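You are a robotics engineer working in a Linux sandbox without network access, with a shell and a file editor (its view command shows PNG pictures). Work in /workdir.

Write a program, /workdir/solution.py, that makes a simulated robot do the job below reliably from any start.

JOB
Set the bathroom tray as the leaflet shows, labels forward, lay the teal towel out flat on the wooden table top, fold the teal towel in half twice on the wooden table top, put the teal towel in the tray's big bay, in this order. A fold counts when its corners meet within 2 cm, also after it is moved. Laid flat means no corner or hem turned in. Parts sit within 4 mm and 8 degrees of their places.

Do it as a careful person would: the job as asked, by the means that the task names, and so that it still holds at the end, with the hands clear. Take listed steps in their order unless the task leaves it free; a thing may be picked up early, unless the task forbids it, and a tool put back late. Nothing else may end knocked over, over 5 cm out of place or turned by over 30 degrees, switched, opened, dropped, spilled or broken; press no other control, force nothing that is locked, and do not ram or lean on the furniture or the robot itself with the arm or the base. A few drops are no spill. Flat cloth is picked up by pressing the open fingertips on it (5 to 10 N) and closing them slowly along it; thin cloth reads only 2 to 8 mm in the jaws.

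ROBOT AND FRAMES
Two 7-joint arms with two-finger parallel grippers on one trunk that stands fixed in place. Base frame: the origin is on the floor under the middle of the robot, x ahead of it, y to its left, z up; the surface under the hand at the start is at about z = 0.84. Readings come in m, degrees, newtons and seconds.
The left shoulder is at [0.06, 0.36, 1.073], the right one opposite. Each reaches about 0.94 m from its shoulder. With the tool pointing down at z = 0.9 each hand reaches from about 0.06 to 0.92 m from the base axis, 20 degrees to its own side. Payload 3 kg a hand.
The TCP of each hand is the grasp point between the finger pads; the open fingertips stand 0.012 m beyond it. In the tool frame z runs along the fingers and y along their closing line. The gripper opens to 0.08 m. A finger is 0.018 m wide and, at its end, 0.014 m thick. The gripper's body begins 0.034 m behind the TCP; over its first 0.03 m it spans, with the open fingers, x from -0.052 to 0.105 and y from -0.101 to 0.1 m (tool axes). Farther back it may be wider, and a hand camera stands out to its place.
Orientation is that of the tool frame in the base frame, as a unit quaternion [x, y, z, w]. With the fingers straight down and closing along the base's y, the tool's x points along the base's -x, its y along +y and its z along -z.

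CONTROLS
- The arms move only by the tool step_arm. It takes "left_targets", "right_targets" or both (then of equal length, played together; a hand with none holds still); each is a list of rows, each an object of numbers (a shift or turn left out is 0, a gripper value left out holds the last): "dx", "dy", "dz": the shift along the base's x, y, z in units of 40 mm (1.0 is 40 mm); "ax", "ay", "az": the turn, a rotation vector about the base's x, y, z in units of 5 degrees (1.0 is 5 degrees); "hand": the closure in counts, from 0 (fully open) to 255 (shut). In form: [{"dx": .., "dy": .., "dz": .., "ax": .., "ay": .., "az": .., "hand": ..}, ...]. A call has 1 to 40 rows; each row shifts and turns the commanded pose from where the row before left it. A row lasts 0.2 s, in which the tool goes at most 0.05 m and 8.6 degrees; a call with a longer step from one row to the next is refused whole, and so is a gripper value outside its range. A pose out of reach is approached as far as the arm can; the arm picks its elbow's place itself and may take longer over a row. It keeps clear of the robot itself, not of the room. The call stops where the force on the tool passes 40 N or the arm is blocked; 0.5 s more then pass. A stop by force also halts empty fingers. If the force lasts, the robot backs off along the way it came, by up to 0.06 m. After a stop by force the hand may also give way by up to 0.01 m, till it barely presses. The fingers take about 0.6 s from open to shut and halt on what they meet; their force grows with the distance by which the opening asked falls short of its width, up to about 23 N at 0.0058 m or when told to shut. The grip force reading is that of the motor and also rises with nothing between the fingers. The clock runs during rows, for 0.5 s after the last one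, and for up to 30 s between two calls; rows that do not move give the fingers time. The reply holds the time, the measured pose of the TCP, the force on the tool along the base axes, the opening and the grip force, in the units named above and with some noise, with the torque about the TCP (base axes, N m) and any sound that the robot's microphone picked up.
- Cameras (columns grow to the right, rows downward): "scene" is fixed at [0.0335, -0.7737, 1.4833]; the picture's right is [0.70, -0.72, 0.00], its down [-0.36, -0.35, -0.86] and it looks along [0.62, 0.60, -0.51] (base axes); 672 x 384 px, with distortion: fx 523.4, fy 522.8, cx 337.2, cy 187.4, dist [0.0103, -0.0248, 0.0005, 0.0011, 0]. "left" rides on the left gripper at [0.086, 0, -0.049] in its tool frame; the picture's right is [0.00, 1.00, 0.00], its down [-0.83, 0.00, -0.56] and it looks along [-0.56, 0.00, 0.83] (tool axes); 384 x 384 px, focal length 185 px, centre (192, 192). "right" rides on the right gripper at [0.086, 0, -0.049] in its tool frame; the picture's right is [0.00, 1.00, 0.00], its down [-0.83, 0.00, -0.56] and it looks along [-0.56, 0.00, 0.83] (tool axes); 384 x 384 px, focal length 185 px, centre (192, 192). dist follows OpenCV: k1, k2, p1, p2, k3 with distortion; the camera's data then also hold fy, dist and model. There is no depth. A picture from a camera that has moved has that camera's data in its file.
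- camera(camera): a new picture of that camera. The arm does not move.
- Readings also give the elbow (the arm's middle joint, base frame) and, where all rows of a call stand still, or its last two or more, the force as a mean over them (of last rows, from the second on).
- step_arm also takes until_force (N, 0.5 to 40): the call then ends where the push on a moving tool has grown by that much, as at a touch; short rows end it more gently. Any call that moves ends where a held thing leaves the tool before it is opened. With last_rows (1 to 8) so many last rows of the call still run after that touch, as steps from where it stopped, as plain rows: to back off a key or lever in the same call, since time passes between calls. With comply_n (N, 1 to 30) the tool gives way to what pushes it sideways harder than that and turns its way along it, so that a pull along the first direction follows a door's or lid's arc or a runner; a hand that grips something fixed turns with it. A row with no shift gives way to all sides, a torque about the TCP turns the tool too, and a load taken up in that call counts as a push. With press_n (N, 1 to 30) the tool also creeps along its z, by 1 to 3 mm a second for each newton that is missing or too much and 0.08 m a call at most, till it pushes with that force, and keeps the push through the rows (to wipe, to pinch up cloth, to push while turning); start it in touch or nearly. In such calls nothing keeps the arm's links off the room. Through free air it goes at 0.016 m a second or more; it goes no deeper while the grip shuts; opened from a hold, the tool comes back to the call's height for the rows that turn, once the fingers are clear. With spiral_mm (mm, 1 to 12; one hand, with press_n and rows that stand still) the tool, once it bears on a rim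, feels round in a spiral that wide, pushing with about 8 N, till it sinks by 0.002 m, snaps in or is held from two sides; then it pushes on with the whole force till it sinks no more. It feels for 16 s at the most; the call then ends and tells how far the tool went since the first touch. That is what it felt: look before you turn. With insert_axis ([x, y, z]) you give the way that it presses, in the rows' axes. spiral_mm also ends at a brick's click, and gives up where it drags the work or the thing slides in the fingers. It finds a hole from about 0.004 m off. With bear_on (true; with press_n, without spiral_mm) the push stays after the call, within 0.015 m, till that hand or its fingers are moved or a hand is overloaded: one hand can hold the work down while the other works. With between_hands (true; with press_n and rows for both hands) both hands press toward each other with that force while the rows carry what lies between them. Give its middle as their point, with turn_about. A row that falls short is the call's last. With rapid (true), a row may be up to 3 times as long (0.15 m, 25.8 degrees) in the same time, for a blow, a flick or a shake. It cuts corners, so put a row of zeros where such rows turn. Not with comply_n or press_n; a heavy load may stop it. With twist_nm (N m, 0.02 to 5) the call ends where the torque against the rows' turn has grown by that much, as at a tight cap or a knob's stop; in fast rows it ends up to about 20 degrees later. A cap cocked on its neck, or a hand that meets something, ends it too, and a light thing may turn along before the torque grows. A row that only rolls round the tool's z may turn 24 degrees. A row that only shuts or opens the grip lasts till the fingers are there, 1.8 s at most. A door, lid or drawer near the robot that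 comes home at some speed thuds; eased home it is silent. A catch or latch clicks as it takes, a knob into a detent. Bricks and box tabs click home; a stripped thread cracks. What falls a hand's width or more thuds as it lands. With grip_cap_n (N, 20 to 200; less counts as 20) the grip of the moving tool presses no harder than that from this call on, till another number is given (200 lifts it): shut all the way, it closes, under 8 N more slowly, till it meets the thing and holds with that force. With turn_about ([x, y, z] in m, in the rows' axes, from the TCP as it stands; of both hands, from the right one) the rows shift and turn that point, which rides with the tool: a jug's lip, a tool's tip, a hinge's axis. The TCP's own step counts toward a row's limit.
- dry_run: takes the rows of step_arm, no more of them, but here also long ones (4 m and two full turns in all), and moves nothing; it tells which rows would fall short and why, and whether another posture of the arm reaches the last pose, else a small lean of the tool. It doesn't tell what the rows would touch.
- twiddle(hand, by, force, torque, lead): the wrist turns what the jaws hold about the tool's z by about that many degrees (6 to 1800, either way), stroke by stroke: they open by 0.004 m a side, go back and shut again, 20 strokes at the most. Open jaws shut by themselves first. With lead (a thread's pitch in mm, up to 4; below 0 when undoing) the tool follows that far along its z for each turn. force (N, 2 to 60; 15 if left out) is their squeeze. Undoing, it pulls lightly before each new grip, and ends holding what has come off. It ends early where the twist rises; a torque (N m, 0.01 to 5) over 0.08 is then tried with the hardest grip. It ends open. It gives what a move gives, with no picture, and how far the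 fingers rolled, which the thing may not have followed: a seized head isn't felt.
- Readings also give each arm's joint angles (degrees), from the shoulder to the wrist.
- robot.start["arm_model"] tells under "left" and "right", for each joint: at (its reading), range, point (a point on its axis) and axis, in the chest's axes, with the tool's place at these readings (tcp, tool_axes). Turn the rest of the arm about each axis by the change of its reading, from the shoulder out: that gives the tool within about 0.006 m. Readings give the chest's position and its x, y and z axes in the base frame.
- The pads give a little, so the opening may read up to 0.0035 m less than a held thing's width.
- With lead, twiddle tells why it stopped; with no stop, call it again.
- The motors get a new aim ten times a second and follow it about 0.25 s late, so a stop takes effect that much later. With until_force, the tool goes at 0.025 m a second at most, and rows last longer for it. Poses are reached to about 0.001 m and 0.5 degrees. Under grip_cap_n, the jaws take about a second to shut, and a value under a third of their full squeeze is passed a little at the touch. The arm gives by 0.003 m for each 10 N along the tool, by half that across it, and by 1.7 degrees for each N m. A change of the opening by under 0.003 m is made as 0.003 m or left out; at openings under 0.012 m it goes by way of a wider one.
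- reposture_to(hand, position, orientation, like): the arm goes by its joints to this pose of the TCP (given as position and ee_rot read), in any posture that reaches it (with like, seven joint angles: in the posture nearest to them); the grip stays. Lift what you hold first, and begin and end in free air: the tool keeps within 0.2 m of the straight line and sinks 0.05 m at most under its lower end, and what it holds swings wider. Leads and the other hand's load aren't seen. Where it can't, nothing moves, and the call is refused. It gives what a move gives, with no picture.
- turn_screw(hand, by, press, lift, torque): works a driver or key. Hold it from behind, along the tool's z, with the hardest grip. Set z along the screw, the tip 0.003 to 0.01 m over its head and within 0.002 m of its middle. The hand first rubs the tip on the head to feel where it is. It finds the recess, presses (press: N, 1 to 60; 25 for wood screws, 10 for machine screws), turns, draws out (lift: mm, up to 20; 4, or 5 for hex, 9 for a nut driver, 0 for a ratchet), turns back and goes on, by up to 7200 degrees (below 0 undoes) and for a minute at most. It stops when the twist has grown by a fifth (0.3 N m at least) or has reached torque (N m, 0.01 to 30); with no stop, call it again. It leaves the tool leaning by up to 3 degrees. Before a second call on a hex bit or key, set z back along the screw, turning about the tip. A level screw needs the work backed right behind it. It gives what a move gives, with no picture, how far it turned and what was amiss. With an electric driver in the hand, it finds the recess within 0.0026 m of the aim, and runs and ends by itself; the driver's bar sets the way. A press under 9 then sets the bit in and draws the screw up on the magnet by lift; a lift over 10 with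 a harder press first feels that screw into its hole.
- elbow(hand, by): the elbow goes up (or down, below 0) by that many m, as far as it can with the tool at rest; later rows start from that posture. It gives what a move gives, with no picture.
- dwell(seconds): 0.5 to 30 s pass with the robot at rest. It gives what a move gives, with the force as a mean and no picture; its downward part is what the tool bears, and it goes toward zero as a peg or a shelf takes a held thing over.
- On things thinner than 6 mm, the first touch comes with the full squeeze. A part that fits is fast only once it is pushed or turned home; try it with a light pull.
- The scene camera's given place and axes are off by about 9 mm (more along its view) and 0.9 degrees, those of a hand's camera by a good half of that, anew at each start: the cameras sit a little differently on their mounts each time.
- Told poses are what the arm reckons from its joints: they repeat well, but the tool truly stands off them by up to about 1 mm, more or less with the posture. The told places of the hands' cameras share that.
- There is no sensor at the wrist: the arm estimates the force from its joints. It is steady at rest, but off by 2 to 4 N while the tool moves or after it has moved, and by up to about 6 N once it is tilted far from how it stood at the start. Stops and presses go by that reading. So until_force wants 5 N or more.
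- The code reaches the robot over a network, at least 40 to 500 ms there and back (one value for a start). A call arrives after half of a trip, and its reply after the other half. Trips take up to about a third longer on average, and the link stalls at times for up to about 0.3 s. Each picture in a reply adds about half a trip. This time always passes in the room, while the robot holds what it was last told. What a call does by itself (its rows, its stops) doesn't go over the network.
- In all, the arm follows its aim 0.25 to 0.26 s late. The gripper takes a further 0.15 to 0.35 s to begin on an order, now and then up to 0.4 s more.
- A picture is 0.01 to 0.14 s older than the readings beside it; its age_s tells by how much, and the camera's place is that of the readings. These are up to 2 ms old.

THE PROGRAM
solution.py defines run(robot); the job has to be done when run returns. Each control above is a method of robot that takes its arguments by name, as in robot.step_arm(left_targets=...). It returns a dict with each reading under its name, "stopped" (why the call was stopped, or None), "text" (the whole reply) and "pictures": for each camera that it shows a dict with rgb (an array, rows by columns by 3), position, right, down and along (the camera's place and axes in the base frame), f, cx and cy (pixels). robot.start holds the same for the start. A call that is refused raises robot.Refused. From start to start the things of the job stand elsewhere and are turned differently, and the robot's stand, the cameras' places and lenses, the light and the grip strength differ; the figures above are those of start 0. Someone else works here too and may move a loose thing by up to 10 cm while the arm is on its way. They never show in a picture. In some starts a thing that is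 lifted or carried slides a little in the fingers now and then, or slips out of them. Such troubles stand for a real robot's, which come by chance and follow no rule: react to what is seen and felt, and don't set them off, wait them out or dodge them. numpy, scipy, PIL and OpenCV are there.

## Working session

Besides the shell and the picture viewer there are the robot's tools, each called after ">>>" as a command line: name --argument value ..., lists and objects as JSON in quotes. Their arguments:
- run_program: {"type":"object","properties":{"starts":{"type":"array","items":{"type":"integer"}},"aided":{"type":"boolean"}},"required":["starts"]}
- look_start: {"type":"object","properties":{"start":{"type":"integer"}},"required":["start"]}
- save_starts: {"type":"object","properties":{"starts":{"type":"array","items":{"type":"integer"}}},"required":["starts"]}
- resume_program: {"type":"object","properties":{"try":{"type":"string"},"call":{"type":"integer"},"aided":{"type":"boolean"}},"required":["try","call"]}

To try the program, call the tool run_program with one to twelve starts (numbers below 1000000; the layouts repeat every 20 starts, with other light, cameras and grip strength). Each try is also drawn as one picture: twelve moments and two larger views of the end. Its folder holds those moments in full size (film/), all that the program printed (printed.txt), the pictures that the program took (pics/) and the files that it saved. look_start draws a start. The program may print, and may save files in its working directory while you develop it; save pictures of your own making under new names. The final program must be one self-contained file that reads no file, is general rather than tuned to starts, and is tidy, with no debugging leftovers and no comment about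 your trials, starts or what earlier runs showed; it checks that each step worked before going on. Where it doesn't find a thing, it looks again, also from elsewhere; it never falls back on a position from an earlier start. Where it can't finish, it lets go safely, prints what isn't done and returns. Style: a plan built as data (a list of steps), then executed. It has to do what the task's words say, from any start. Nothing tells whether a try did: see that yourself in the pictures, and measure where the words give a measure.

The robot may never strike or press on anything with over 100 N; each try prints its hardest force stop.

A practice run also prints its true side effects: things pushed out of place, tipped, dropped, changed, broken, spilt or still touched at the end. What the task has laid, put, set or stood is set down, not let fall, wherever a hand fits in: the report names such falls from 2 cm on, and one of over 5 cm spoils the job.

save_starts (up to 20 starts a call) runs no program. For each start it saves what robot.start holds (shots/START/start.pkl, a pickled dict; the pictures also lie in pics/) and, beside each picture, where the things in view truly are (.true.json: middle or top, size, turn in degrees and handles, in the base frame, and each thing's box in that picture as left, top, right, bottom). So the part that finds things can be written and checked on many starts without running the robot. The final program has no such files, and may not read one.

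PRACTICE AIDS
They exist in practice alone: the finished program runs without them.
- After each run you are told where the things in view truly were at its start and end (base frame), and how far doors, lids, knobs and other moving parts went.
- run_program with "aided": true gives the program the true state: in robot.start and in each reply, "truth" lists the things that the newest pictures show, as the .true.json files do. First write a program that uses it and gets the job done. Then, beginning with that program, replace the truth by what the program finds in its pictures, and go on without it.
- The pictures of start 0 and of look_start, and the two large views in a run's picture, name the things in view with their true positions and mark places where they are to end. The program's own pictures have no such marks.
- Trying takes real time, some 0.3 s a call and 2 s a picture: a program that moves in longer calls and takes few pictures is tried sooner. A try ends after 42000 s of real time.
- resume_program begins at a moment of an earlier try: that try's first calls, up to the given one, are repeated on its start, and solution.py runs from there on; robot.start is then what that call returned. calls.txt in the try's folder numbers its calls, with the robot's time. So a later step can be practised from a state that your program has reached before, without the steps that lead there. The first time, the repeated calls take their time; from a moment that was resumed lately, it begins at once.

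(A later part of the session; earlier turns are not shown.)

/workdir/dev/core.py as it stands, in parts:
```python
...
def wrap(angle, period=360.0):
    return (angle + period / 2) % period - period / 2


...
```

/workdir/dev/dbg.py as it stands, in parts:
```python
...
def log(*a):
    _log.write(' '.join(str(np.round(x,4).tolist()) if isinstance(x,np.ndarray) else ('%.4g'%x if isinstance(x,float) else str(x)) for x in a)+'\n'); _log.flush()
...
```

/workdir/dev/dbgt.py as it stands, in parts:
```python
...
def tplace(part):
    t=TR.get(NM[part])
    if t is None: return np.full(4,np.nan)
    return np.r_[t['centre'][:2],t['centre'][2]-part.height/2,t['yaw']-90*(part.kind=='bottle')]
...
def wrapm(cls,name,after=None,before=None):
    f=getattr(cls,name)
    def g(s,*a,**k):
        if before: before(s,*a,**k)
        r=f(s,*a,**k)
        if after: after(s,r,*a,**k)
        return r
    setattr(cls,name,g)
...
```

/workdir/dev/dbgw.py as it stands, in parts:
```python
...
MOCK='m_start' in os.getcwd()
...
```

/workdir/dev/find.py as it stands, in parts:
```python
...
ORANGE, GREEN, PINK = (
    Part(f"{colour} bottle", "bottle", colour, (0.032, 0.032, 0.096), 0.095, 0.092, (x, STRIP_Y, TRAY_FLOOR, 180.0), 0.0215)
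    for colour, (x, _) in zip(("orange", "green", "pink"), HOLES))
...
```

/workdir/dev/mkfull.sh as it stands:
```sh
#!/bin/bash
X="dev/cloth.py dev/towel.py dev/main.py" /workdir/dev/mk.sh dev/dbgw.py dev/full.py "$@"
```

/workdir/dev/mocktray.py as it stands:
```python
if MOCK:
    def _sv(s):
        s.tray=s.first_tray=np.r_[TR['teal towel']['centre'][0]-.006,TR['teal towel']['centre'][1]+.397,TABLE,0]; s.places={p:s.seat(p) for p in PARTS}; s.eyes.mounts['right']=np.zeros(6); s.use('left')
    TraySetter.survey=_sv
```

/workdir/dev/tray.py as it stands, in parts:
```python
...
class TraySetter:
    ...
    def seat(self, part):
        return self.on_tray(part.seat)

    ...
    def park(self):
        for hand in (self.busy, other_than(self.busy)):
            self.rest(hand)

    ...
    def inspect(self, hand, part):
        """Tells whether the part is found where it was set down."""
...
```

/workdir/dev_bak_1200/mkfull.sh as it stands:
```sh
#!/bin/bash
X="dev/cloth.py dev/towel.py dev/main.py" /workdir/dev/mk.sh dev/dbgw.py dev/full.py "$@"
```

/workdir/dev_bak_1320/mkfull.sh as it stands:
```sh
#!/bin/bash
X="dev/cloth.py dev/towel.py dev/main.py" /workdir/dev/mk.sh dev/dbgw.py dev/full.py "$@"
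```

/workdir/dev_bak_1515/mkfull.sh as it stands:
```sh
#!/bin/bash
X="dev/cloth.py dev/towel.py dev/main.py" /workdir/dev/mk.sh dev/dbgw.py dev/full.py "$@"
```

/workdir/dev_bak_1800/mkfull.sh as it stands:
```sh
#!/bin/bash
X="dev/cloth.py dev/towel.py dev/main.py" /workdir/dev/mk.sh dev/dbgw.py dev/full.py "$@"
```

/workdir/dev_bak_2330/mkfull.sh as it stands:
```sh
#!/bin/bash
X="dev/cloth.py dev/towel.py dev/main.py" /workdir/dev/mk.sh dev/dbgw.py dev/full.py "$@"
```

```bash
cd /workdir; cat > dev/e35.py <<'E'
def _probe(s,r,p):
    if MOCK: return
    for part in (PINK,GREEN,ORANGE):
        keep=s.places[part].copy(); ok=s.inspect('left',part)
        log('NEAR',part.name,ok,'kept %.1f near %.1f true %.1f'%tuple(wrap(q[3]-s.seat(part)[3]) for q in (keep,s.places[part],tplace(part))))
        s.places[part]=keep
    s.park()
wrapm(TraySetter,'check',_probe)
E
dev/mkfull.sh dev/mocktray.py; timeout 550 python3 dev/mock.py 716 | tail -5; cat dev/st.py | head -40
```

```text
2286 solution.py
mock ok, sim time 100
import re,glob,sys,numpy as np
for f in sorted(sum([glob.glob('/workdir/runs/0%s*/log.txt'%a) for a in sys.argv[1:]],[])):
    globals().pop('O',0); st=None; last=None; ws=[]; hem=""
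    for l in open(f):
        if l.strip().isupper() and l[0]!=' ' and len(l.split())==1: st=l.strip(); ws=[]; hem=''
        elif l.startswith('  held'): ws.append(l.split()[1])
        elif ' hem ' in l: hem=l.split()[-1]
        elif ' look t' in l:
            C=[[int(x) for x in m.split()] for m in re.findall(r'\(([-\d ]+)\)',l)]
            if len(C)!=4: continue
            C=np.array([c+[843]*(3-len(c)) for c in C],float)
            if st=='SMOOTH': ws=['','']
            if st in('FOLD_TWICE','STOW','SMOOTH') and last is not None and ws:
                if st=='FOLD_TWICE':
                    L=np.argsort(-last[:,1]); a,b=sorted(L[:2],key=lambda k:last[k,2]); c,d=sorted(L[2:],key=lambda k:last[k,2]); O=[c,d,b,a]; pre='%3d %3d'%tuple((last[b]-last[a])[[1,0]]*[-1,1])
                elif st=='STOW' and 'O' not in dir(): O=list(np.argsort(last[:,2]))
                def rel(C):
                    u=np.array([0,-1.]) if st=='FOLD_TWICE' else np.array([1.,0]); v=np.array([-u[1],u[0]]); D=C[O]-C[O[0]]
                    return 'u %3d %3d %3d v %3d %3d %3d z %2d'%(*(D[1:,:2]@u),*(D[1:,:2]@v),D[:,2].max())+' max %2d'%max(np.linalg.norm((p-q)[:2]) for p in C for q in C)
                print(f.split('/')[-2][1:].replace('_start',':'),st[:4],ws[0],ws[-1],hem,'|',pre if st=='FOLD_TWICE' else '','|',rel(C))
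            last=C; st=None
```

```bash
cd /workdir; dev/mkfull.sh dev/e35.py
```

```text
2290 solution.py
```

>>> run_program --starts '[1205,1207,1208,1210,1212,1213,1214,1215,1216,1217,1218,1219]' --aided true

```text
start 1205: the program ran to its end; ended at 467 s after 262 calls; force stops 0; side effects: none; picture: runs/071_start1205/film.png
truly, at the start (base frame, m): shampoo refill middle [0.59, -0.045, 0.894], turned -60.0 degrees; shower gel refill middle [0.505, -0.112, 0.888], turned 104.0 degrees; body lotion refill middle [0.59, 0.012, 0.894], turned -70.0 degrees; tooth mug middle [0.541, 0.08, 0.887], turned -167.0 degrees; china soap dish middle [0.505, -0.032, 0.856], turned -10.0 degrees; lemon soap middle [0.417, 0.045, 0.856], turned -102.0 degrees; mug cover middle [0.415, -0.04, 0.854], turned -90.0 degrees; teal towel middle [0.511, -0.337, 0.86], its own corners [[0.591, -0.248, 0.843], [0.517, -0.322, 0.843], [0.339, -0.302, 0.843], [0.519, -0.499, 0.843]], 35% lying open; wooden table top top [0.745, -0.35, 0.84], turned -90.0 degrees; tray's big bay top [0.505, 0.014, 0.846], turned -90.0 degrees; stud press lever middle [0.856, 0.01, 1.162], turned to -0.0 degrees (shut 0.0, open 38.0); face towel middle [0.77, 0.33, 1.039], its own corners [[0.902, 0.263, 1.037], [0.901, 0.268, 1.042], [0.64, 0.27, 1.043], [0.641, 0.266, 1.037]], 52% lying open; laundry scale pan middle [0.77, 0.33, 1.035], slid to 0.0003 (shut 0.0, open 0.03); stud press ram middle [0.905, 0.01, 0.986], slid to -0.0 (shut 0.0, open 0.046); wooden bathroom tray middle [0.505, 0.06, 0.855], turned -90.0 degrees; laundry scale middle [0.766, 0.33, 0.915], turned -90.0 degrees
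truly, at the end (base frame, m): shampoo refill middle [0.615, 0.159, 0.894], turned -91.0 degrees; shower gel refill middle [0.572, 0.158, 0.894], turned -90.0 degrees; body lotion refill middle [0.531, 0.159, 0.894], turned -91.0 degrees; tooth mug middle [0.478, 0.158, 0.887], turned -122.0 degrees; china soap dish middle [0.402, 0.158, 0.872], turned 90.0 degrees; lemon soap middle [0.402, 0.158, 0.883], turned -90.0 degrees; mug cover middle [0.477, 0.158, 0.923], turned -44.0 degrees; teal towel middle [0.511, 0.01, 0.858], its own corners [[0.611, 0.068, 0.854], [0.611, 0.066, 0.849], [0.611, 0.075, 0.865], [0.619, 0.072, 0.859]], 26% lying open; wooden table top top [0.745, -0.35, 0.84], turned -90.0 degrees; tray's big bay top [0.505, 0.014, 0.846], turned -90.0 degrees; small cream tub middle [0.472, 0.551, 0.902], turned -90.0 degrees; yellow t-shirt middle [0.468, 0.357, 0.89], its own corners (two of the hem, then the upper outer ends) [[0.46, 0.437, 0.858], [0.471, 0.365, 0.857], [0.37, 0.308, 0.857], [0.544, 0.412, 0.857]], the middle of its top edge [0.444, 0.269, 0.864], 20% lying open; small blue tub middle [0.459, 0.361, 0.894], turned -90.0 degrees
truly, parts that move: stud press lever turns from 0 (shut) to 38 (open) degrees: -0 at the start, -0 to -0 on the way, -0 at the end; laundry scale pan slides from 0 (shut) to 30 (open) mm: 0.3 at the start, 0.3 to 0.3 on the way, 0.3 at the end; stud press ram slides from 0 (shut) to 46 (open) mm: -0 at the start, -0 to -0 on the way, -0 at the end; spray bottle trigger turns from 0 (shut) to 20 (open) degrees: -0 at the start, -0 to -0 on the way, -0 at the end

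start 1207: the program ran to its end; ended at 463 s after 259 calls; force stops 0; side effects: none; picture: runs/071_start1207/film.png
truly, at the start (base frame, m): shampoo refill middle [0.629, -0.134, 0.894], turned -60.0 degrees; shower gel refill middle [0.645, -0.051, 0.894], turned 66.0 degrees; body lotion refill middle [0.516, -0.208, 0.888], turned -154.0 degrees; tooth mug middle [0.55, -0.04, 0.887], turned -90.0 degrees; china soap dish middle [0.555, -0.132, 0.856], turned -10.0 degrees; lemon soap middle [0.467, -0.055, 0.856], turned -102.0 degrees; mug cover middle [0.465, -0.14, 0.854], turned -90.0 degrees; teal towel middle [0.561, -0.437, 0.86], its own corners [[0.641, -0.348, 0.843], [0.567, -0.422, 0.843], [0.389, -0.402, 0.843], [0.569, -0.599, 0.843]], 35% lying open; wooden table top top [0.795, -0.45, 0.84], turned -90.0 degrees; tray's big bay top [0.555, -0.086, 0.846], turned -90.0 degrees; wooden bathroom tray middle [0.555, -0.04, 0.855], turned -90.0 degrees; face towel middle [0.82, 0.23, 1.039], its own corners [[0.952, 0.164, 1.037], [0.951, 0.169, 1.042], [0.69, 0.17, 1.043], [0.691, 0.166, 1.037]], 52% lying open; laundry scale pan middle [0.82, 0.23, 1.035], slid to 0.0003 (shut 0.0, open 0.03); stud press lever middle [0.906, -0.09, 1.162], turned to -0.0 degrees (shut 0.0, open 38.0); yellow t-shirt middle [0.518, 0.257, 0.89], its own corners (two of the hem, then the upper outer ends) [[0.51, 0.337, 0.858], [0.521, 0.266, 0.857], [0.42, 0.208, 0.857], [0.594, 0.312, 0.857]], the middle of its top edge [0.494, 0.17, 0.864], 20% lying open; small blue tub middle [0.509, 0.261, 0.894], turned -90.0 degrees
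truly, at the end (base frame, m): shampoo refill middle [0.665, 0.06, 0.894], turned -90.0 degrees; shower gel refill middle [0.624, 0.059, 0.894], turned -90.0 degrees; body lotion refill middle [0.582, 0.058, 0.894], turned -90.0 degrees; tooth mug middle [0.528, 0.058, 0.887], turned -119.0 degrees; china soap dish middle [0.451, 0.058, 0.872], turned 90.0 degrees; lemon soap middle [0.451, 0.06, 0.883], turned -90.0 degrees; mug cover middle [0.529, 0.057, 0.923], turned -118.0 degrees; teal towel middle [0.557, -0.089, 0.858], its own corners [[0.656, -0.025, 0.854], [0.657, -0.029, 0.849], [0.655, -0.027, 0.868], [0.665, -0.027, 0.859]], 26% lying open; wooden table top top [0.795, -0.45, 0.84], turned -90.0 degrees; tray's big bay top [0.555, -0.085, 0.846], turned -90.0 degrees; small cream tub middle [0.522, 0.451, 0.902], turned -90.0 degrees; yellow t-shirt middle [0.518, 0.257, 0.89], its own corners (two of the hem, then the upper outer ends) [[0.51, 0.337, 0.858], [0.521, 0.266, 0.857], [0.42, 0.208, 0.857], [0.594, 0.312, 0.857]], the middle of its top edge [0.494, 0.17, 0.864], 20% lying open; small blue tub middle [0.509, 0.261, 0.894], turned -90.0 degrees
truly, parts that move: laundry scale pan slides from 0 (shut) to 30 (open) mm: 0.3 at the start, 0.1 to 0.3 on the way, 0.1 at the end; stud press lever turns from 0 (shut) to 38 (open) degrees: -0 at the start, -0 to -0 on the way, -0 at the end; stud press ram slides from 0 (shut) to 46 (open) mm: -0 at the start, -0 to -0 on the way, -0 at the end; spray bottle trigger turns from 0 (shut) to 20 (open) degrees: -0 at the start, -0 to -0 on the way, -0 at the end

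start 1208: the program ran to its end; ended at 631 s after 309 calls; force stops 0; side effects: none; picture: runs/071_start1208/film.png
truly, at the start (base frame, m): shampoo refill middle [0.54, -0.045, 0.894], turned -60.0 degrees; shower gel refill middle [0.514, 0.067, 0.894], turned 22.0 degrees; body lotion refill middle [0.54, 0.012, 0.894], turned -70.0 degrees; tooth mug middle [0.45, 0.06, 0.887], turned -90.0 degrees; china soap dish middle [0.455, -0.032, 0.856], turned -10.0 degrees; lemon soap middle [0.367, 0.045, 0.856], turned -102.0 degrees; mug cover middle [0.365, -0.04, 0.854], turned -90.0 degrees; teal towel middle [0.461, -0.337, 0.86], its own corners [[0.541, -0.248, 0.843], [0.467, -0.322, 0.843], [0.289, -0.302, 0.843], [0.469, -0.499, 0.843]], 35% lying open; wooden table top top [0.695, -0.35, 0.84], turned -90.0 degrees; tray's big bay top [0.455, 0.014, 0.846], turned -90.0 degrees; stud press lever middle [0.806, 0.01, 1.162], turned to -0.0 degrees (shut 0.0, open 38.0); stud press ram middle [0.855, 0.01, 0.986], slid to -0.0 (shut 0.0, open 0.046); press stud middle [0.73, 0.025, 0.842], turned 90.0 degrees; press stud middle [0.73, -0.01, 0.842], turned 90.0 degrees; face towel middle [0.72, 0.33, 1.039], its own corners [[0.852, 0.264, 1.037], [0.851, 0.269, 1.042], [0.59, 0.27, 1.043], [0.591, 0.266, 1.037]], 52% lying open; laundry scale pan middle [0.72, 0.33, 1.035], slid to 0.0003 (shut 0.0, open 0.03)
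truly, at the end (base frame, m): shampoo refill middle [0.565, 0.159, 0.894], turned -90.0 degrees; shower gel refill middle [0.522, 0.158, 0.894], turned -90.0 degrees; body lotion refill middle [0.482, 0.158, 0.894], turned -92.0 degrees; tooth mug middle [0.426, 0.157, 0.887], turned -44.0 degrees; china soap dish middle [0.35, 0.157, 0.872], turned 90.0 degrees; lemon soap middle [0.351, 0.157, 0.883], turned -89.0 degrees; mug cover middle [0.427, 0.158, 0.923], turned -45.0 degrees; teal towel middle [0.463, 0.016, 0.857], its own corners [[0.565, 0.078, 0.855], [0.563, 0.078, 0.849], [0.56, 0.074, 0.866], [0.576, 0.07, 0.857]], 26% lying open; wooden table top top [0.695, -0.35, 0.84], turned -90.0 degrees; tray's big bay top [0.455, 0.014, 0.846], turned -90.0 degrees; small cream tub middle [0.422, 0.551, 0.902], turned -90.0 degrees; yellow t-shirt middle [0.418, 0.357, 0.89], its own corners (two of the hem, then the upper outer ends) [[0.41, 0.437, 0.858], [0.421, 0.365, 0.857], [0.32, 0.308, 0.857], [0.494, 0.412, 0.857]], the middle of its top edge [0.394, 0.27, 0.864], 20% lying open; small blue tub middle [0.409, 0.361, 0.894], turned -90.0 degrees; face towel middle [0.72, 0.33, 1.039], its own corners [[0.852, 0.264, 1.037], [0.851, 0.269, 1.042], [0.59, 0.27, 1.043], [0.591, 0.266, 1.037]], 52% lying open; laundry scale pan middle [0.72, 0.33, 1.035], slid to 0.0003 (shut 0.0, open 0.03)
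truly, parts that move: stud press lever turns from 0 (shut) to 38 (open) degrees: -0 at the start, -0 to -0 on the way, -0 at the end; stud press ram slides from 0 (shut) to 46 (open) mm: -0 at the start, -0 to -0 on the way, -0 at the end; laundry scale pan slides from 0 (shut) to 30 (open) mm: 0.3 at the start, 0.3 to 0.3 on the way, 0.3 at the end; spray bottle trigger turns from 0 (shut) to 20 (open) degrees: -0 at the start, -0 to -0 on the way, -0 at the end; bag sealer arm turns from 0 (shut) to 24 (open) degrees: -0 at the start, -0 to -0 on the way, -0 at the end

start 1210: the program ran to its end; ended at 520 s after 279 calls; force stops 0; side effects: none; picture: runs/071_start1210/film.png
truly, at the start (base frame, m): shampoo refill middle [0.49, -0.007, 0.888], turned 51.0 degrees; shower gel refill middle [0.591, 0.19, 0.894], turned -13.0 degrees; body lotion refill middle [0.583, 0.044, 0.894], turned 118.0 degrees; tooth mug middle [0.515, 0.175, 0.887], turned -179.0 degrees; china soap dish middle [0.505, 0.068, 0.856], turned -10.0 degrees; lemon soap middle [0.409, -0.043, 0.85], turned -155.0 degrees; mug cover middle [0.415, 0.06, 0.854], turned -90.0 degrees; teal towel middle [0.511, -0.237, 0.86], its own corners [[0.591, -0.148, 0.843], [0.517, -0.222, 0.843], [0.339, -0.202, 0.843], [0.519, -0.399, 0.843]], 35% lying open; wooden table top top [0.745, -0.25, 0.84], turned -90.0 degrees; tray's big bay top [0.505, 0.114, 0.846], turned -90.0 degrees; stud press lever middle [0.856, 0.11, 1.162], turned to -0.0 degrees (shut 0.0, open 38.0); face towel middle [0.769, 0.43, 1.039], its own corners [[0.902, 0.364, 1.037], [0.901, 0.369, 1.042], [0.64, 0.37, 1.043], [0.64, 0.366, 1.037]], 52% lying open; laundry scale pan middle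 [0.77, 0.43, 1.035], slid to 0.0003 (shut 0.0, open 0.03); stud press ram middle [0.905, 0.11, 0.986], slid to -0.0 (shut 0.0, open 0.046); bathroom tray leaflet middle [0.845, -0.375, 0.973], turned -90.0 degrees; laundry scale middle [0.766, 0.43, 0.915], turned -90.0 degrees
truly, at the end (base frame, m): teal towel middle [0.51, 0.116, 0.857], its own corners [[0.613, 0.172, 0.854], [0.612, 0.174, 0.849], [0.61, 0.172, 0.867], [0.624, 0.171, 0.858]], 26% lying open; wooden table top top [0.745, -0.25, 0.84], turned -90.0 degrees; yellow t-shirt middle [0.468, 0.457, 0.89], its own corners (two of the hem, then the upper outer ends) [[0.46, 0.537, 0.858], [0.471, 0.466, 0.857], [0.37, 0.408, 0.857], [0.544, 0.512, 0.857]], the middle of its top edge [0.444, 0.37, 0.864], 20% lying open; small blue tub middle [0.459, 0.461, 0.894], turned -90.0 degrees; small cream tub middle [0.472, 0.651, 0.902], turned -90.0 degrees
truly, parts that move: stud press lever turns from 0 (shut) to 38 (open) degrees: -0 at the start, -0 to -0 on the way, -0 at the end; laundry scale pan slides from 0 (shut) to 30 (open) mm: 0.3 at the start, 0.1 to 0.3 on the way, 0.1 at the end; stud press ram slides from 0 (shut) to 46 (open) mm: -0 at the start, -0 to -0 on the way, -0 at the end; spray bottle trigger turns from 0 (shut) to 20 (open) degrees: -0 at the start, -0 to -0 on the way, -0 at the end

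start 1212: the program ran to its end; ended at 554 s after 292 calls; force stops 0; side effects: none; picture: runs/071_start1212/film.png
truly, at the start (base frame, m): shampoo refill middle [0.59, -0.095, 0.894], turned -60.0 degrees; shower gel refill middle [0.58, 0.033, 0.894], turned 156.0 degrees; body lotion refill middle [0.589, -0.164, 0.888], turned 144.0 degrees; tooth mug middle [0.5, 0.01, 0.887], turned -90.0 degrees; china soap dish middle [0.505, -0.082, 0.856], turned -10.0 degrees; lemon soap middle [0.417, -0.005, 0.856], turned -102.0 degrees; mug cover middle [0.415, -0.09, 0.854], turned -90.0 degrees; teal towel middle [0.511, -0.387, 0.86], its own corners [[0.591, -0.298, 0.843], [0.517, -0.372, 0.843], [0.339, -0.352, 0.843], [0.519, -0.549, 0.843]], 35% lying open; wooden table top top [0.745, -0.4, 0.84], turned -90.0 degrees; tray's big bay top [0.505, -0.036, 0.846], turned -90.0 degrees; wooden bathroom tray middle [0.505, 0.01, 0.855], turned -90.0 degrees; stud press lever middle [0.856, -0.04, 1.162], turned to -0.0 degrees (shut 0.0, open 38.0); film sleeve middle [0.65, -0.7, 0.84], its own corners [[0.71, -0.78, 0.84], [0.71, -0.62, 0.84], [0.59, -0.62, 0.84], [0.59, -0.78, 0.84]], 100% lying open; face towel middle [0.77, 0.28, 1.039], its own corners [[0.902, 0.214, 1.037], [0.901, 0.219, 1.042], [0.64, 0.22, 1.043], [0.641, 0.216, 1.037]], 52% lying open; laundry scale pan middle [0.77, 0.28, 1.035], slid to 0.0003 (shut 0.0, open 0.03); stud press ram middle [0.905, -0.04, 0.986], slid to -0.0 (shut 0.0, open 0.046)
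truly, at the end (base frame, m): shampoo refill middle [0.614, 0.107, 0.894], turned -90.0 degrees; shower gel refill middle [0.574, 0.109, 0.894], turned -89.0 degrees; body lotion refill middle [0.53, 0.108, 0.894], turned -94.0 degrees; tooth mug middle [0.477, 0.108, 0.887], turned -120.0 degrees; china soap dish middle [0.4, 0.108, 0.872], turned 90.0 degrees; lemon soap middle [0.4, 0.107, 0.883], turned -90.0 degrees; mug cover middle [0.476, 0.108, 0.923], turned -90.0 degrees; teal towel middle [0.506, -0.038, 0.858], its own corners [[0.608, 0.024, 0.854], [0.606, 0.023, 0.849], [0.604, 0.023, 0.866], [0.613, 0.025, 0.86]], 26% lying open; wooden table top top [0.745, -0.4, 0.84], turned -90.0 degrees; tray's big bay top [0.505, -0.036, 0.846], turned -90.0 degrees; small cream tub middle [0.472, 0.501, 0.902], turned -90.0 degrees; yellow t-shirt middle [0.468, 0.307, 0.89], its own corners (two of the hem, then the upper outer ends) [[0.46, 0.387, 0.858], [0.471, 0.316, 0.857], [0.37, 0.258, 0.857], [0.544, 0.362, 0.857]], the middle of its top edge [0.444, 0.22, 0.864], 20% lying open; small blue tub middle [0.459, 0.311, 0.894], turned -90.0 degrees
truly, parts that move: stud press lever turns from 0 (shut) to 38 (open) degrees: -0 at the start, -0 to -0 on the way, -0 at the end; laundry scale pan slides from 0 (shut) to 30 (open) mm: 0.3 at the start, 0.3 to 0.3 on the way, 0.3 at the end; stud press ram slides from 0 (shut) to 46 (open) mm: -0 at the start, -0 to -0 on the way, -0 at the end; spray bottle trigger turns from 0 (shut) to 20 (open) degrees: -0 at the start, -0 to -0 on the way, -0 at the end; bag sealer arm turns from 0 (shut) to 24 (open) degrees: -0 at the start, -0 to -0 on the way, -0 at the end

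start 1213: the program ran to its end; ended at 684 s after 330 calls; force stops 0; side effects: none; picture: runs/071_start1213/film.png
truly, at the start (base frame, m): shampoo refill middle [0.556, -0.111, 0.888], turned -138.0 degrees; shower gel refill middle [0.59, 0.07, 0.894], turned -125.0 degrees; body lotion refill middle [0.59, 0.012, 0.894], turned -70.0 degrees; tooth mug middle [0.484, 0.075, 0.887], turned -172.0 degrees; china soap dish middle [0.47, -0.036, 0.856], turned 173.0 degrees; lemon soap middle [0.399, 0.001, 0.856], turned -88.0 degrees; mug cover middle [0.392, -0.146, 0.848], turned 15.0 degrees; teal towel middle [0.511, -0.337, 0.86], its own corners [[0.591, -0.248, 0.843], [0.517, -0.322, 0.843], [0.339, -0.302, 0.843], [0.519, -0.499, 0.843]], 35% lying open; wooden table top top [0.745, -0.35, 0.84], turned -90.0 degrees; tray's big bay top [0.505, 0.014, 0.846], turned -90.0 degrees; stud press lever middle [0.856, 0.01, 1.162], turned to -0.0 degrees (shut 0.0, open 38.0); stud press ram middle [0.905, 0.01, 0.986], slid to -0.0 (shut 0.0, open 0.046); press stud middle [0.78, 0.025, 0.842], turned 90.0 degrees; wooden bathroom tray middle [0.505, 0.06, 0.855], turned -90.0 degrees; press stud middle [0.78, -0.01, 0.842], turned 90.0 degrees; press stud middle [0.78, -0.045, 0.842], turned 90.0 degrees
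truly, at the end (base frame, m): shampoo refill middle [0.615, 0.157, 0.894], turned -92.0 degrees; shower gel refill middle [0.574, 0.158, 0.894], turned -92.0 degrees; body lotion refill middle [0.532, 0.157, 0.894], turned -90.0 degrees; tooth mug middle [0.478, 0.158, 0.887], turned -128.0 degrees; china soap dish middle [0.401, 0.159, 0.872], turned -90.0 degrees; lemon soap middle [0.402, 0.158, 0.883], turned -89.0 degrees; mug cover middle [0.478, 0.158, 0.923], turned 29.0 degrees; teal towel middle [0.502, 0.013, 0.857], its own corners [[0.607, 0.071, 0.854], [0.604, 0.069, 0.849], [0.604, 0.069, 0.868], [0.617, 0.07, 0.859]], 26% lying open; wooden table top top [0.745, -0.35, 0.84], turned -90.0 degrees; tray's big bay top [0.505, 0.014, 0.846], turned -90.0 degrees; yellow t-shirt middle [0.468, 0.357, 0.89], its own corners (two of the hem, then the upper outer ends) [[0.46, 0.437, 0.858], [0.471, 0.366, 0.857], [0.37, 0.308, 0.857], [0.544, 0.412, 0.857]], the middle of its top edge [0.444, 0.27, 0.864], 20% lying open; small blue tub middle [0.459, 0.361, 0.894], turned -90.0 degrees
truly, parts that move: stud press lever turns from 0 (shut) to 38 (open) degrees: -0 at the start, -0 to -0 on the way, -0 at the end; stud press ram slides from 0 (shut) to 46 (open) mm: -0 at the start, -0 to -0 on the way, -0 at the end; laundry scale pan slides from 0 (shut) to 30 (open) mm: 0.3 at the start, 0.3 to 0.3 on the way, 0.3 at the end; spray bottle trigger turns from 0 (shut) to 20 (open) degrees: -0 at the start, -0 to -0 on the way, -0 at the end; bag sealer arm turns from 0 (shut) to 24 (open) degrees: -0 at the start, -0 to -0 on the way, -0 at the end

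start 1214: the program ran to its end; ended at 461 s after 255 calls; force stops 1, the hardest at 40 N; side effects: none; picture: runs/071_start1214/film.png
truly, at the start (base frame, m): shampoo refill middle [0.45, -0.059, 0.888], turned 149.0 degrees; shower gel refill middle [0.54, 0.145, 0.894], turned -111.0 degrees; body lotion refill middle [0.54, 0.062, 0.894], turned -70.0 degrees; tooth mug middle [0.45, 0.11, 0.887], turned -90.0 degrees; china soap dish middle [0.455, 0.018, 0.856], turned -10.0 degrees; lemon soap middle [0.356, 0.013, 0.856], turned 164.0 degrees; mug cover middle [0.36, -0.082, 0.848], turned -153.0 degrees; teal towel middle [0.461, -0.287, 0.86], its own corners [[0.541, -0.198, 0.843], [0.467, -0.272, 0.843], [0.289, -0.252, 0.843], [0.469, -0.449, 0.843]], 35% lying open; wooden table top top [0.695, -0.3, 0.84], turned -90.0 degrees; tray's big bay top [0.455, 0.064, 0.846], turned -90.0 degrees; stud press lever middle [0.806, 0.06, 1.162], turned to -0.0 degrees (shut 0.0, open 38.0); wooden bathroom tray middle [0.455, 0.11, 0.855], turned -90.0 degrees; stud press ram middle [0.855, 0.06, 0.986], slid to -0.0 (shut 0.0, open 0.046); press stud middle [0.73, 0.075, 0.842], turned 90.0 degrees; face towel middle [0.72, 0.38, 1.039], its own corners [[0.852, 0.314, 1.037], [0.851, 0.319, 1.042], [0.59, 0.32, 1.043], [0.591, 0.316, 1.037]], 52% lying open; laundry scale pan middle [0.72, 0.38, 1.035], slid to 0.0003 (shut 0.0, open 0.03)
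truly, at the end (base frame, m): shampoo refill middle [0.566, 0.209, 0.894], turned -90.0 degrees; shower gel refill middle [0.523, 0.21, 0.894], turned -91.0 degrees; body lotion refill middle [0.482, 0.209, 0.894], turned -91.0 degrees; tooth mug middle [0.427, 0.208, 0.887], turned -45.0 degrees; china soap dish middle [0.352, 0.208, 0.872], turned 90.0 degrees; lemon soap middle [0.351, 0.21, 0.883], turned 90.0 degrees; mug cover middle [0.427, 0.209, 0.923], turned -122.0 degrees; teal towel middle [0.461, 0.063, 0.858], its own corners [[0.566, 0.124, 0.854], [0.566, 0.117, 0.849], [0.566, 0.113, 0.866], [0.577, 0.113, 0.856]], 26% lying open; wooden table top top [0.695, -0.3, 0.84], turned -90.0 degrees; tray's big bay top [0.455, 0.064, 0.846], turned -90.0 degrees; yellow t-shirt middle [0.418, 0.407, 0.89], its own corners (two of the hem, then the upper outer ends) [[0.41, 0.487, 0.858], [0.421, 0.415, 0.857], [0.32, 0.358, 0.857], [0.494, 0.462, 0.857]], the middle of its top edge [0.394, 0.32, 0.864], 20% lying open; small cream tub middle [0.422, 0.601, 0.902], turned -90.0 degrees; small blue tub middle [0.409, 0.411, 0.894], turned -90.0 degrees; face towel middle [0.72, 0.38, 1.039], its own corners [[0.852, 0.314, 1.037], [0.851, 0.319, 1.042], [0.59, 0.32, 1.043], [0.591, 0.316, 1.037]], 52% lying open; laundry scale pan middle [0.72, 0.38, 1.035], slid to 0.0003 (shut 0.0, open 0.03); film sleeve middle [0.6, -0.6, 0.84], its own corners [[0.66, -0.68, 0.84], [0.66, -0.52, 0.84], [0.54, -0.52, 0.84], [0.54, -0.68, 0.84]], 100% lying open
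truly, parts that move: stud press lever turns from 0 (shut) to 38 (open) degrees: -0 at the start, -0 to -0 on the way, -0 at the end; stud press ram slides from 0 (shut) to 46 (open) mm: -0 at the start, -0 to -0 on the way, -0 at the end; laundry scale pan slides from 0 (shut) to 30 (open) mm: 0.3 at the start, 0.3 to 0.3 on the way, 0.3 at the end; spray bottle trigger turns from 0 (shut) to 20 (open) degrees: -0 at the start, -0 to -0 on the way, -0 at the end

start 1215: the program ran to its end; ended at 564 s after 273 calls; force stops 0; side effects: none; picture: runs/071_start1215/film.png
truly, at the start (base frame, m): shampoo refill middle [0.59, -0.045, 0.894], turned -60.0 degrees; shower gel refill middle [0.568, 0.093, 0.894], turned -89.0 degrees; body lotion refill middle [0.59, 0.012, 0.894], turned -70.0 degrees; tooth mug middle [0.5, 0.06, 0.887], turned -90.0 degrees; china soap dish middle [0.505, -0.032, 0.856], turned -10.0 degrees; lemon soap middle [0.417, 0.045, 0.856], turned -102.0 degrees; mug cover middle [0.415, -0.04, 0.854], turned -90.0 degrees; teal towel middle [0.511, -0.337, 0.86], its own corners [[0.591, -0.248, 0.843], [0.517, -0.322, 0.843], [0.339, -0.302, 0.843], [0.519, -0.499, 0.843]], 35% lying open; wooden table top top [0.745, -0.35, 0.84], turned -90.0 degrees; tray's big bay top [0.505, 0.014, 0.846], turned -90.0 degrees; wooden bathroom tray middle [0.505, 0.06, 0.855], turned -90.0 degrees; face towel middle [0.77, 0.33, 1.039], its own corners [[0.902, 0.264, 1.037], [0.901, 0.269, 1.042], [0.64, 0.27, 1.043], [0.641, 0.266, 1.037]], 52% lying open; laundry scale pan middle [0.77, 0.33, 1.035], slid to 0.0003 (shut 0.0, open 0.03); stud press lever middle [0.856, 0.01, 1.162], turned to -0.0 degrees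 (shut 0.0, open 38.0); yellow t-shirt middle [0.468, 0.357, 0.89], its own corners (two of the hem, then the upper outer ends) [[0.46, 0.437, 0.858], [0.471, 0.366, 0.857], [0.37, 0.308, 0.857], [0.544, 0.412, 0.857]], the middle of its top edge [0.444, 0.27, 0.864], 20% lying open; press stud middle [0.78, 0.025, 0.842], turned 90.0 degrees
truly, at the end (base frame, m): body lotion refill middle [0.531, 0.158, 0.894], turned -90.0 degrees; tooth mug middle [0.476, 0.159, 0.887], turned -120.0 degrees; china soap dish middle [0.402, 0.16, 0.872], turned 90.0 degrees; lemon soap middle [0.402, 0.159, 0.883], turned -90.0 degrees; mug cover middle [0.477, 0.159, 0.923], turned -90.0 degrees; teal towel middle [0.518, 0.009, 0.858], its own corners [[0.617, 0.074, 0.854], [0.617, 0.068, 0.849], [0.615, 0.075, 0.866], [0.625, 0.075, 0.86]], 26% lying open; wooden table top top [0.745, -0.35, 0.84], turned -90.0 degrees; tray's big bay top [0.505, 0.015, 0.846], turned -90.0 degrees; small cream tub middle [0.472, 0.551, 0.902], turned -90.0 degrees; yellow t-shirt middle [0.468, 0.357, 0.89], its own corners (two of the hem, then the upper outer ends) [[0.46, 0.437, 0.858], [0.471, 0.366, 0.857], [0.37, 0.308, 0.857], [0.544, 0.412, 0.857]], the middle of its top edge [0.444, 0.27, 0.864], 20% lying open; small blue tub middle [0.459, 0.361, 0.894], turned -90.0 degrees
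truly, parts that move: laundry scale pan slides from 0 (shut) to 30 (open) mm: 0.3 at the start, 0.3 to 0.3 on the way, 0.3 at the end; stud press lever turns from 0 (shut) to 38 (open) degrees: -0 at the start, -0 to -0 on the way, -0 at the end; stud press ram slides from 0 (shut) to 46 (open) mm: -0 at the start, -0 to -0 on the way, -0 at the end; spray bottle trigger turns from 0 (shut) to 20 (open) degrees: -0 at the start, -0 to -0 on the way, -0 at the end

start 1216: the program ran to its end; ended at 784 s after 389 calls; force stops 0; side effects: none; picture: runs/071_start1216/film.png
truly, at the start (base frame, m): shampoo refill middle [0.54, -0.145, 0.894], turned -60.0 degrees; shower gel refill middle [0.521, -0.028, 0.894], turned 88.0 degrees; body lotion refill middle [0.54, -0.088, 0.894], turned -70.0 degrees; tooth mug middle [0.45, -0.04, 0.887], turned -90.0 degrees; china soap dish middle [0.455, -0.132, 0.856], turned -10.0 degrees; lemon soap middle [0.367, -0.055, 0.856], turned -102.0 degrees; mug cover middle [0.365, -0.14, 0.854], turned -90.0 degrees; teal towel middle [0.461, -0.437, 0.86], its own corners [[0.541, -0.348, 0.843], [0.467, -0.422, 0.843], [0.289, -0.402, 0.843], [0.469, -0.599, 0.843]], 35% lying open; wooden table top top [0.695, -0.45, 0.84], turned -90.0 degrees; tray's big bay top [0.455, -0.086, 0.846], turned -90.0 degrees; stud press lever middle [0.806, -0.09, 1.162], turned to -0.0 degrees (shut 0.0, open 38.0); wooden bathroom tray middle [0.455, -0.04, 0.855], turned -90.0 degrees; press stud middle [0.73, -0.075, 0.842], turned 90.0 degrees; press stud middle [0.73, -0.11, 0.842], turned 90.0 degrees; face towel middle [0.72, 0.23, 1.039], its own corners [[0.852, 0.164, 1.037], [0.851, 0.169,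 1.042], [0.59, 0.17, 1.043], [0.591, 0.166, 1.037]], 52% lying open; press stud middle [0.73, -0.145, 0.842], turned 90.0 degrees
truly, at the end (base frame, m): shampoo refill middle [0.563, 0.057, 0.894], turned -91.0 degrees; shower gel refill middle [0.521, 0.059, 0.894], turned -90.0 degrees; body lotion refill middle [0.479, 0.057, 0.894], turned -92.0 degrees; tooth mug middle [0.426, 0.058, 0.887], turned -45.0 degrees; china soap dish middle [0.35, 0.059, 0.872], turned 90.0 degrees; lemon soap middle [0.35, 0.058, 0.883], turned -90.0 degrees; mug cover middle [0.426, 0.058, 0.923], turned -90.0 degrees; teal towel middle [0.463, -0.087, 0.857], its own corners [[0.565, -0.025, 0.854], [0.563, -0.028, 0.849], [0.562, -0.024, 0.866], [0.568, -0.022, 0.86]], 26% lying open; wooden table top top [0.695, -0.45, 0.84], turned -90.0 degrees; tray's big bay top [0.454, -0.086, 0.846], turned -90.0 degrees; yellow t-shirt middle [0.418, 0.257, 0.89], its own corners (two of the hem, then the upper outer ends) [[0.41, 0.337, 0.858], [0.421, 0.265, 0.857], [0.32, 0.208, 0.857], [0.494, 0.312, 0.857]], the middle of its top edge [0.394, 0.17, 0.864], 20% lying open; small blue tub middle [0.409, 0.261, 0.894], turned -90.0 degrees
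truly, parts that move: stud press lever turns from 0 (shut) to 38 (open) degrees: -0 at the start, -0 to -0 on the way, -0 at the end; laundry scale pan slides from 0 (shut) to 30 (open) mm: 0.3 at the start, 0.3 to 0.3 on the way, 0.3 at the end; stud press ram slides from 0 (shut) to 46 (open) mm: -0 at the start, -0 to -0 on the way, -0 at the end; spray bottle trigger turns from 0 (shut) to 20 (open) degrees: -0 at the start, -0 to -0 on the way, -0 at the end

start 1217: the program ran to its end; ended at 476 s after 247 calls; force stops 0; side effects: none; picture: runs/071_start1217/film.png
truly, at the start (base frame, m): shampoo refill middle [0.566, -0.058, 0.888], turned -103.0 degrees; shower gel refill middle [0.618, 0.13, 0.894], turned -24.0 degrees; body lotion refill middle [0.64, 0.062, 0.894], turned -70.0 degrees; tooth mug middle [0.55, 0.11, 0.887], turned -90.0 degrees; china soap dish middle [0.555, 0.018, 0.856], turned -10.0 degrees; lemon soap middle [0.494, -0.094, 0.85], turned -174.0 degrees; mug cover middle [0.466, 0.025, 0.854], turned -93.0 degrees; teal towel middle [0.561, -0.287, 0.86], its own corners [[0.641, -0.198, 0.843], [0.567, -0.272, 0.843], [0.389, -0.252, 0.843], [0.569, -0.449, 0.843]], 35% lying open; wooden table top top [0.795, -0.3, 0.84], turned -90.0 degrees; tray's big bay top [0.555, 0.064, 0.846], turned -90.0 degrees; wooden bathroom tray middle [0.555, 0.11, 0.855], turned -90.0 degrees; bathroom tray leaflet middle [0.895, -0.425, 0.973], turned -90.0 degrees; film sleeve middle [0.7, -0.6, 0.84], its own corners [[0.76, -0.68, 0.84], [0.76, -0.52, 0.84], [0.64, -0.52, 0.84], [0.64, -0.68, 0.84]], 100% lying open; yellow t-shirt middle [0.518, 0.407, 0.89], its own corners (two of the hem, then the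 upper outer ends) [[0.51, 0.487, 0.858], [0.521, 0.415, 0.857], [0.42, 0.358, 0.857], [0.594, 0.462, 0.857]], the middle of its top edge [0.494, 0.319, 0.864], 20% lying open; small blue tub middle [0.509, 0.411, 0.894], turned -90.0 degrees
truly, at the end (base frame, m): china soap dish middle [0.451, 0.209, 0.872], turned 90.0 degrees; lemon soap middle [0.451, 0.207, 0.883], turned -90.0 degrees; teal towel middle [0.551, 0.061, 0.857], its own corners [[0.658, 0.123, 0.852], [0.645, 0.126, 0.849], [0.656, 0.123, 0.864], [0.656, 0.126, 0.858]], 26% lying open; wooden table top top [0.795, -0.3, 0.84], turned -90.0 degrees; tray's big bay top [0.555, 0.064, 0.846], turned -90.0 degrees; small blue tub middle [0.509, 0.411, 0.894], turned -90.0 degrees; small cream tub middle [0.522, 0.601, 0.902], turned -90.0 degrees
truly, parts that move: stud press lever turns from 0 (shut) to 38 (open) degrees: -0 at the start, -0 to -0 on the way, -0 at the end; laundry scale pan slides from 0 (shut) to 30 (open) mm: 0.3 at the start, 0.3 to 0.3 on the way, 0.3 at the end; stud press ram slides from 0 (shut) to 46 (open) mm: -0 at the start, -0 to -0 on the way, -0 at the end; spray bottle trigger turns from 0 (shut) to 20 (open) degrees: -0 at the start, -0 to -0 on the way, -0 at the end

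start 1218: the program ran to its end; ended at 542 s after 311 calls; force stops 1, the hardest at 40 N; side effects: none; picture: runs/071_start1218/film.png
truly, at the start (base frame, m): shampoo refill middle [0.546, -0.009, 0.888], turned -112.0 degrees; shower gel refill middle [0.474, -0.011, 0.888], turned 7.0 degrees; body lotion refill middle [0.59, 0.112, 0.894], turned -70.0 degrees; tooth mug middle [0.52, 0.139, 0.887], turned 5.0 degrees; china soap dish middle [0.505, 0.068, 0.856], turned -10.0 degrees; lemon soap middle [0.417, 0.145, 0.856], turned -102.0 degrees; mug cover middle [0.415, 0.06, 0.854], turned -90.0 degrees; teal towel middle [0.511, -0.237, 0.86], its own corners [[0.591, -0.148, 0.843], [0.517, -0.222, 0.843], [0.339, -0.202, 0.843], [0.519, -0.399, 0.843]], 35% lying open; wooden table top top [0.745, -0.25, 0.84], turned -90.0 degrees; tray's big bay top [0.505, 0.114, 0.846], turned -90.0 degrees; stud press lever middle [0.856, 0.11, 1.162], turned to -0.0 degrees (shut 0.0, open 38.0); wooden bathroom tray middle [0.505, 0.16, 0.855], turned -90.0 degrees; stud press ram middle [0.905, 0.11, 0.986], slid to -0.0 (shut 0.0, open 0.046); press stud middle [0.78, 0.125, 0.842], turned 90.0 degrees; press stud middle [0.78, 0.09, 0.842], turned 90.0 degrees; face towel middle [0.77, 0.43, 1.039], its own corners [[0.902, 0.363, 1.037], [0.901, 0.368, 1.042], [0.64, 0.37, 1.043], [0.641, 0.366, 1.037]], 52% lying open
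truly, at the end (base frame, m): shampoo refill middle [0.613, 0.261, 0.894], turned -90.0 degrees; shower gel refill middle [0.572, 0.261, 0.894], turned -90.0 degrees; body lotion refill middle [0.529, 0.26, 0.894], turned -92.0 degrees; tooth mug middle [0.475, 0.261, 0.887], turned 51.0 degrees; china soap dish middle [0.4, 0.26, 0.872], turned -90.0 degrees; lemon soap middle [0.399, 0.261, 0.883], turned -89.0 degrees; mug cover middle [0.475, 0.261, 0.923], turned -44.0 degrees; teal towel middle [0.511, 0.118, 0.857], its own corners [[0.62, 0.178, 0.854], [0.612, 0.175, 0.849], [0.609, 0.178, 0.866], [0.619, 0.179, 0.86]], 26% lying open; wooden table top top [0.745, -0.25, 0.84], turned -90.0 degrees; tray's big bay top [0.504, 0.116, 0.846], turned -90.0 degrees; yellow t-shirt middle [0.468, 0.457, 0.89], its own corners (two of the hem, then the upper outer ends) [[0.46, 0.537, 0.858], [0.471, 0.465, 0.857], [0.37, 0.408, 0.857], [0.544, 0.512, 0.857]], the middle of its top edge [0.444, 0.369, 0.864], 20% lying open; small blue tub middle [0.459, 0.461, 0.894], turned -90.0 degrees; small cream tub middle [0.472, 0.651, 0.902], turned -90.0 degrees
truly, parts that move: stud press lever turns from 0 (shut) to 38 (open) degrees: -0 at the start, -0 to -0 on the way, -0 at the end; stud press ram slides from 0 (shut) to 46 (open) mm: -0 at the start, -0 to -0 on the way, -0 at the end; laundry scale pan slides from 0 (shut) to 30 (open) mm: 0.3 at the start, 0.3 to 0.3 on the way, 0.3 at the end; spray bottle trigger turns from 0 (shut) to 20 (open) degrees: -0 at the start, -0 to -0 on the way, -0 at the end

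start 1219: the program ran to its end; ended at 553 s after 292 calls; force stops 0; side effects: none; picture: runs/071_start1219/film.png
truly, at the start (base frame, m): shampoo refill middle [0.64, 0.005, 0.894], turned -60.0 degrees; shower gel refill middle [0.526, -0.06, 0.888], turned 121.0 degrees; body lotion refill middle [0.64, 0.062, 0.894], turned -70.0 degrees; tooth mug middle [0.556, 0.118, 0.887], turned 92.0 degrees; china soap dish middle [0.555, 0.018, 0.856], turned -10.0 degrees; lemon soap middle [0.467, 0.095, 0.856], turned -102.0 degrees; mug cover middle [0.465, 0.01, 0.854], turned -90.0 degrees; teal towel middle [0.561, -0.287, 0.86], its own corners [[0.641, -0.198, 0.843], [0.567, -0.272, 0.843], [0.389, -0.252, 0.843], [0.569, -0.449, 0.843]], 35% lying open; wooden table top top [0.795, -0.3, 0.84], turned -90.0 degrees; tray's big bay top [0.555, 0.064, 0.846], turned -90.0 degrees; small cream tub middle [0.522, 0.601, 0.902], turned -90.0 degrees; yellow t-shirt middle [0.518, 0.407, 0.89], its own corners (two of the hem, then the upper outer ends) [[0.51, 0.487, 0.858], [0.521, 0.415, 0.857], [0.42, 0.358, 0.857], [0.594, 0.462, 0.857]], the middle of its top edge [0.494, 0.319, 0.864], 20% lying open; small blue tub middle [0.509, 0.411, 0.894], turned -90.0 degrees; face towel middle [0.82, 0.38, 1.039], its own corners [[0.952, 0.313, 1.037], [0.951, 0.318, 1.042], [0.69, 0.32, 1.043], [0.691, 0.316, 1.037]], 52% lying open; laundry scale pan middle [0.82, 0.38, 1.035], slid to 0.0003 (shut 0.0, open 0.03)
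truly, at the end (base frame, m): shampoo refill middle [0.664, 0.209, 0.894], turned -89.0 degrees; shower gel refill middle [0.624, 0.209, 0.894], turned -92.0 degrees; body lotion refill middle [0.58, 0.209, 0.894], turned -87.0 degrees; mug cover middle [0.528, 0.209, 0.923], turned -45.0 degrees; teal towel middle [0.562, 0.065, 0.857], its own corners [[0.666, 0.129, 0.854], [0.658, 0.126, 0.849], [0.66, 0.126, 0.87], [0.674, 0.121, 0.858]], 26% lying open; wooden table top top [0.795, -0.3, 0.84], turned -90.0 degrees; tray's big bay top [0.555, 0.064, 0.846], turned -90.0 degrees; yellow t-shirt middle [0.518, 0.407, 0.89], its own corners (two of the hem, then the upper outer ends) [[0.51, 0.487, 0.858], [0.521, 0.415, 0.857], [0.42, 0.358, 0.857], [0.594, 0.462, 0.857]], the middle of its top edge [0.494, 0.319, 0.864], 20% lying open; small blue tub middle [0.509, 0.411, 0.894], turned -90.0 degrees; small cream tub middle [0.522, 0.601, 0.902], turned -90.0 degrees
truly, parts that move: laundry scale pan slides from 0 (shut) to 30 (open) mm: 0.3 at the start, 0.1 to 0.3 on the way, 0.1 at the end; stud press lever turns from 0 (shut) to 38 (open) degrees: -0 at the start, -0 to -0 on the way, -0 at the end; stud press ram slides from 0 (shut) to 46 (open) mm: -0 at the start, -0 to -0 on the way, -0 at the end; spray bottle trigger turns from 0 (shut) to 20 (open) degrees: -0 at the start, -0 to -0 on the way, -0 at the end; bag sealer arm turns from 0 (shut) to 24 (open) degrees: -0 at the start, -0 to -0 on the way, -0 at the end
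```

```bash
cd /workdir; cp dev/final_066.py solution.py; python3 dev/st.py 71; grep -h -E "NEAR" runs/071_*/log.txt | awk '{print $2, $(NF-6), $(NF-4), $(NF-2), $NF}' | sort | column -c 160; grep -E "setback|RAISE|BUG|not done" runs/071_*/log.txt | cut -c1-200
```

```text
71:1205 FOLD 0.0084 0.0077 -2 |  21   7 | u  -1  -2  -7 v   2   8   7 z 25 max  9
71:1205 STOW 0.0143 0.0129 -9 |  | u   0   8   0 v   2   6   9 z 16 max 10
71:1207 FOLD 0.0072 0.0069 -5 |  14   4 | u   1   4  -7 v   3   1   0 z 22 max 11
71:1207 STOW 0.0141 0.0129 -3 |  | u  -1   8  -2 v   4   2   2 z 19 max 10
71:1208 FOLD 0.0078 0.0072 -1 |  15   4 | u  -4   2 -12 v   6  -2   1 z 24 max 14
71:1208 STOW 0.015 0.0135 -3 |  | u   2  13  -3 v   0  -8  -4 z 17 max 16
71:1210 FOLD 0.0072 0.0068 -0 |  14   4 | u  -4   3 -12 v   7   4   6 z 21 max 15
71:1210 STOW 0.0136 0.0128 -5 |  | u   1  12  -2 v  -2  -3  -2 z 18 max 14
71:1212 FOLD 0.008 0.007 0 |  15   4 | u  -1  -1 -11 v   1   1  -1 z 18 max 11
71:1212 STOW 0.016 0.0141 -7 |  | u   2   7  -2 v   1   2   0 z 17 max  9
71:1213 FOLD 0.0079 0.0068 -2 |  17   5 | u   0   0 -11 v   7   6   7 z 21 max 13
71:1213 STOW 0.0148 0.0137 -5 |  | u   3  13   0 v   2   1   0 z 19 max 13
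71:1214 FOLD 0.0075 0.0068 -1 |  16   7 | u  -8  -2 -14 v  12   5   3 z 18 max 14
71:1214 STOW 0.0158 0.0128 -2 |  | u   0  11   0 v   7  -4  -4 z 17 max 15
71:1215 FOLD 0.0078 0.0067 -2 |  17   3 | u  -2   0  -9 v   6   7   7 z 17 max 11
71:1215 STOW 0.0143 0.0132 -4 |  | u   0   8  -2 v   6   7   7 z 17 max 10
71:1216 FOLD 0.0088 0.0077 -1 |  18   2 | u   0   3  -4 v   1   1   2 z 25 max  7
71:1216 STOW 0.0171 0.015 -5 |  | u   2   5  -1 v   3   6   4 z 17 max  7
71:1217 FOLD 0.0081 0.0075 0 |  18   5 | u  -2  -3  -9 v   6   6   4 z 18 max  9
71:1217 STOW 0.0143 0.0123 -4 |  | u  13  11  11 v  -3   0  -3 z 15 max 13
71:1218 FOLD 0.0083 0.0074 -1 |  14   5 | u  -2  -3 -16 v   4   4   4 z 19 max 16
71:1218 STOW 0.0144 0.013 -5 |  | u   8   7  -3 v   3   4   3 z 17 max 11
71:1219 FOLD 0.0086 0.0076 -1 |  11   2 | u  -4  -1 -16 v  12   6   7 z 22 max 17
71:1219 STOW 0.0149 0.0135 -4 |  | u   8  16   2 v   3  -5   0 z 21 max 16
runs/071_start1212/log.txt:   RAISE ['set:1419', 'carry:1326', 'move:176', 'play:193']
runs/071_start1212/log.txt:>> setback: set the green bottle: stopped in row 4 (left hand): the held thing left the tool; the commanded pose is now the measured one
runs/071_start1213/log.txt:   RAISE ['set:1419', 'carry:1326', 'move:176', 'play:193']
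runs/071_start1213/log.txt:>> setback: set the soap: stopped in row 8 (right hand): the held thing left the tool; the commanded pose is now the measured one
runs/071_start1214/log.txt:   RAISE ['stow:2067', 'take_end:1836', 'pinch:1845', 'play:193']
runs/071_start1216/log.txt:   RAISE ['set:1419', 'carry:1326', 'move:176', 'play:193']
runs/071_start1216/log.txt:>> setback: set the orange bottle: stopped in row 4 (left hand): the held thing left the tool; the commanded pose is now the measured one
runs/071_start1216/log.txt:   RAISE ['set:1419', 'carry:1326', 'move:176', 'play:193']
runs/071_start1216/log.txt:>> setback: set the soap dish: stopped in row 8 (right hand): the held thing left the tool; the commanded pose is now the measured one
runs/071_start1218/log.txt:   RAISE ['set:1419', 'carry:1326', 'move:176', 'play:193']
runs/071_start1218/log.txt:>> setback: set the green bottle: stopped in row 4 (left hand): the held thing left the tool; the commanded pose is now the measured one
runs/071_start1218/log.txt:   RAISE ['set:1419', 'carry:1326', 'move:176', 'play:193']
runs/071_start1218/log.txt:>> setback: set the pink bottle: stopped in row 4 (left hand): the held thing left the tool; the commanded pose is now the measured one
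runs/071_start1218/log.txt:   RAISE ['stow:2067', 'take_end:1836', 'pinch:1845', 'play:193']
runs/071_start1219/log.txt:   RAISE ['_run_code:88', '<module>:74', 'run:2278', 'run:2151', 'execute:2135']
runs/071_start1219/log.txt:>> setback: fold the towel once: it did not come out rightbash: column: command not found
```

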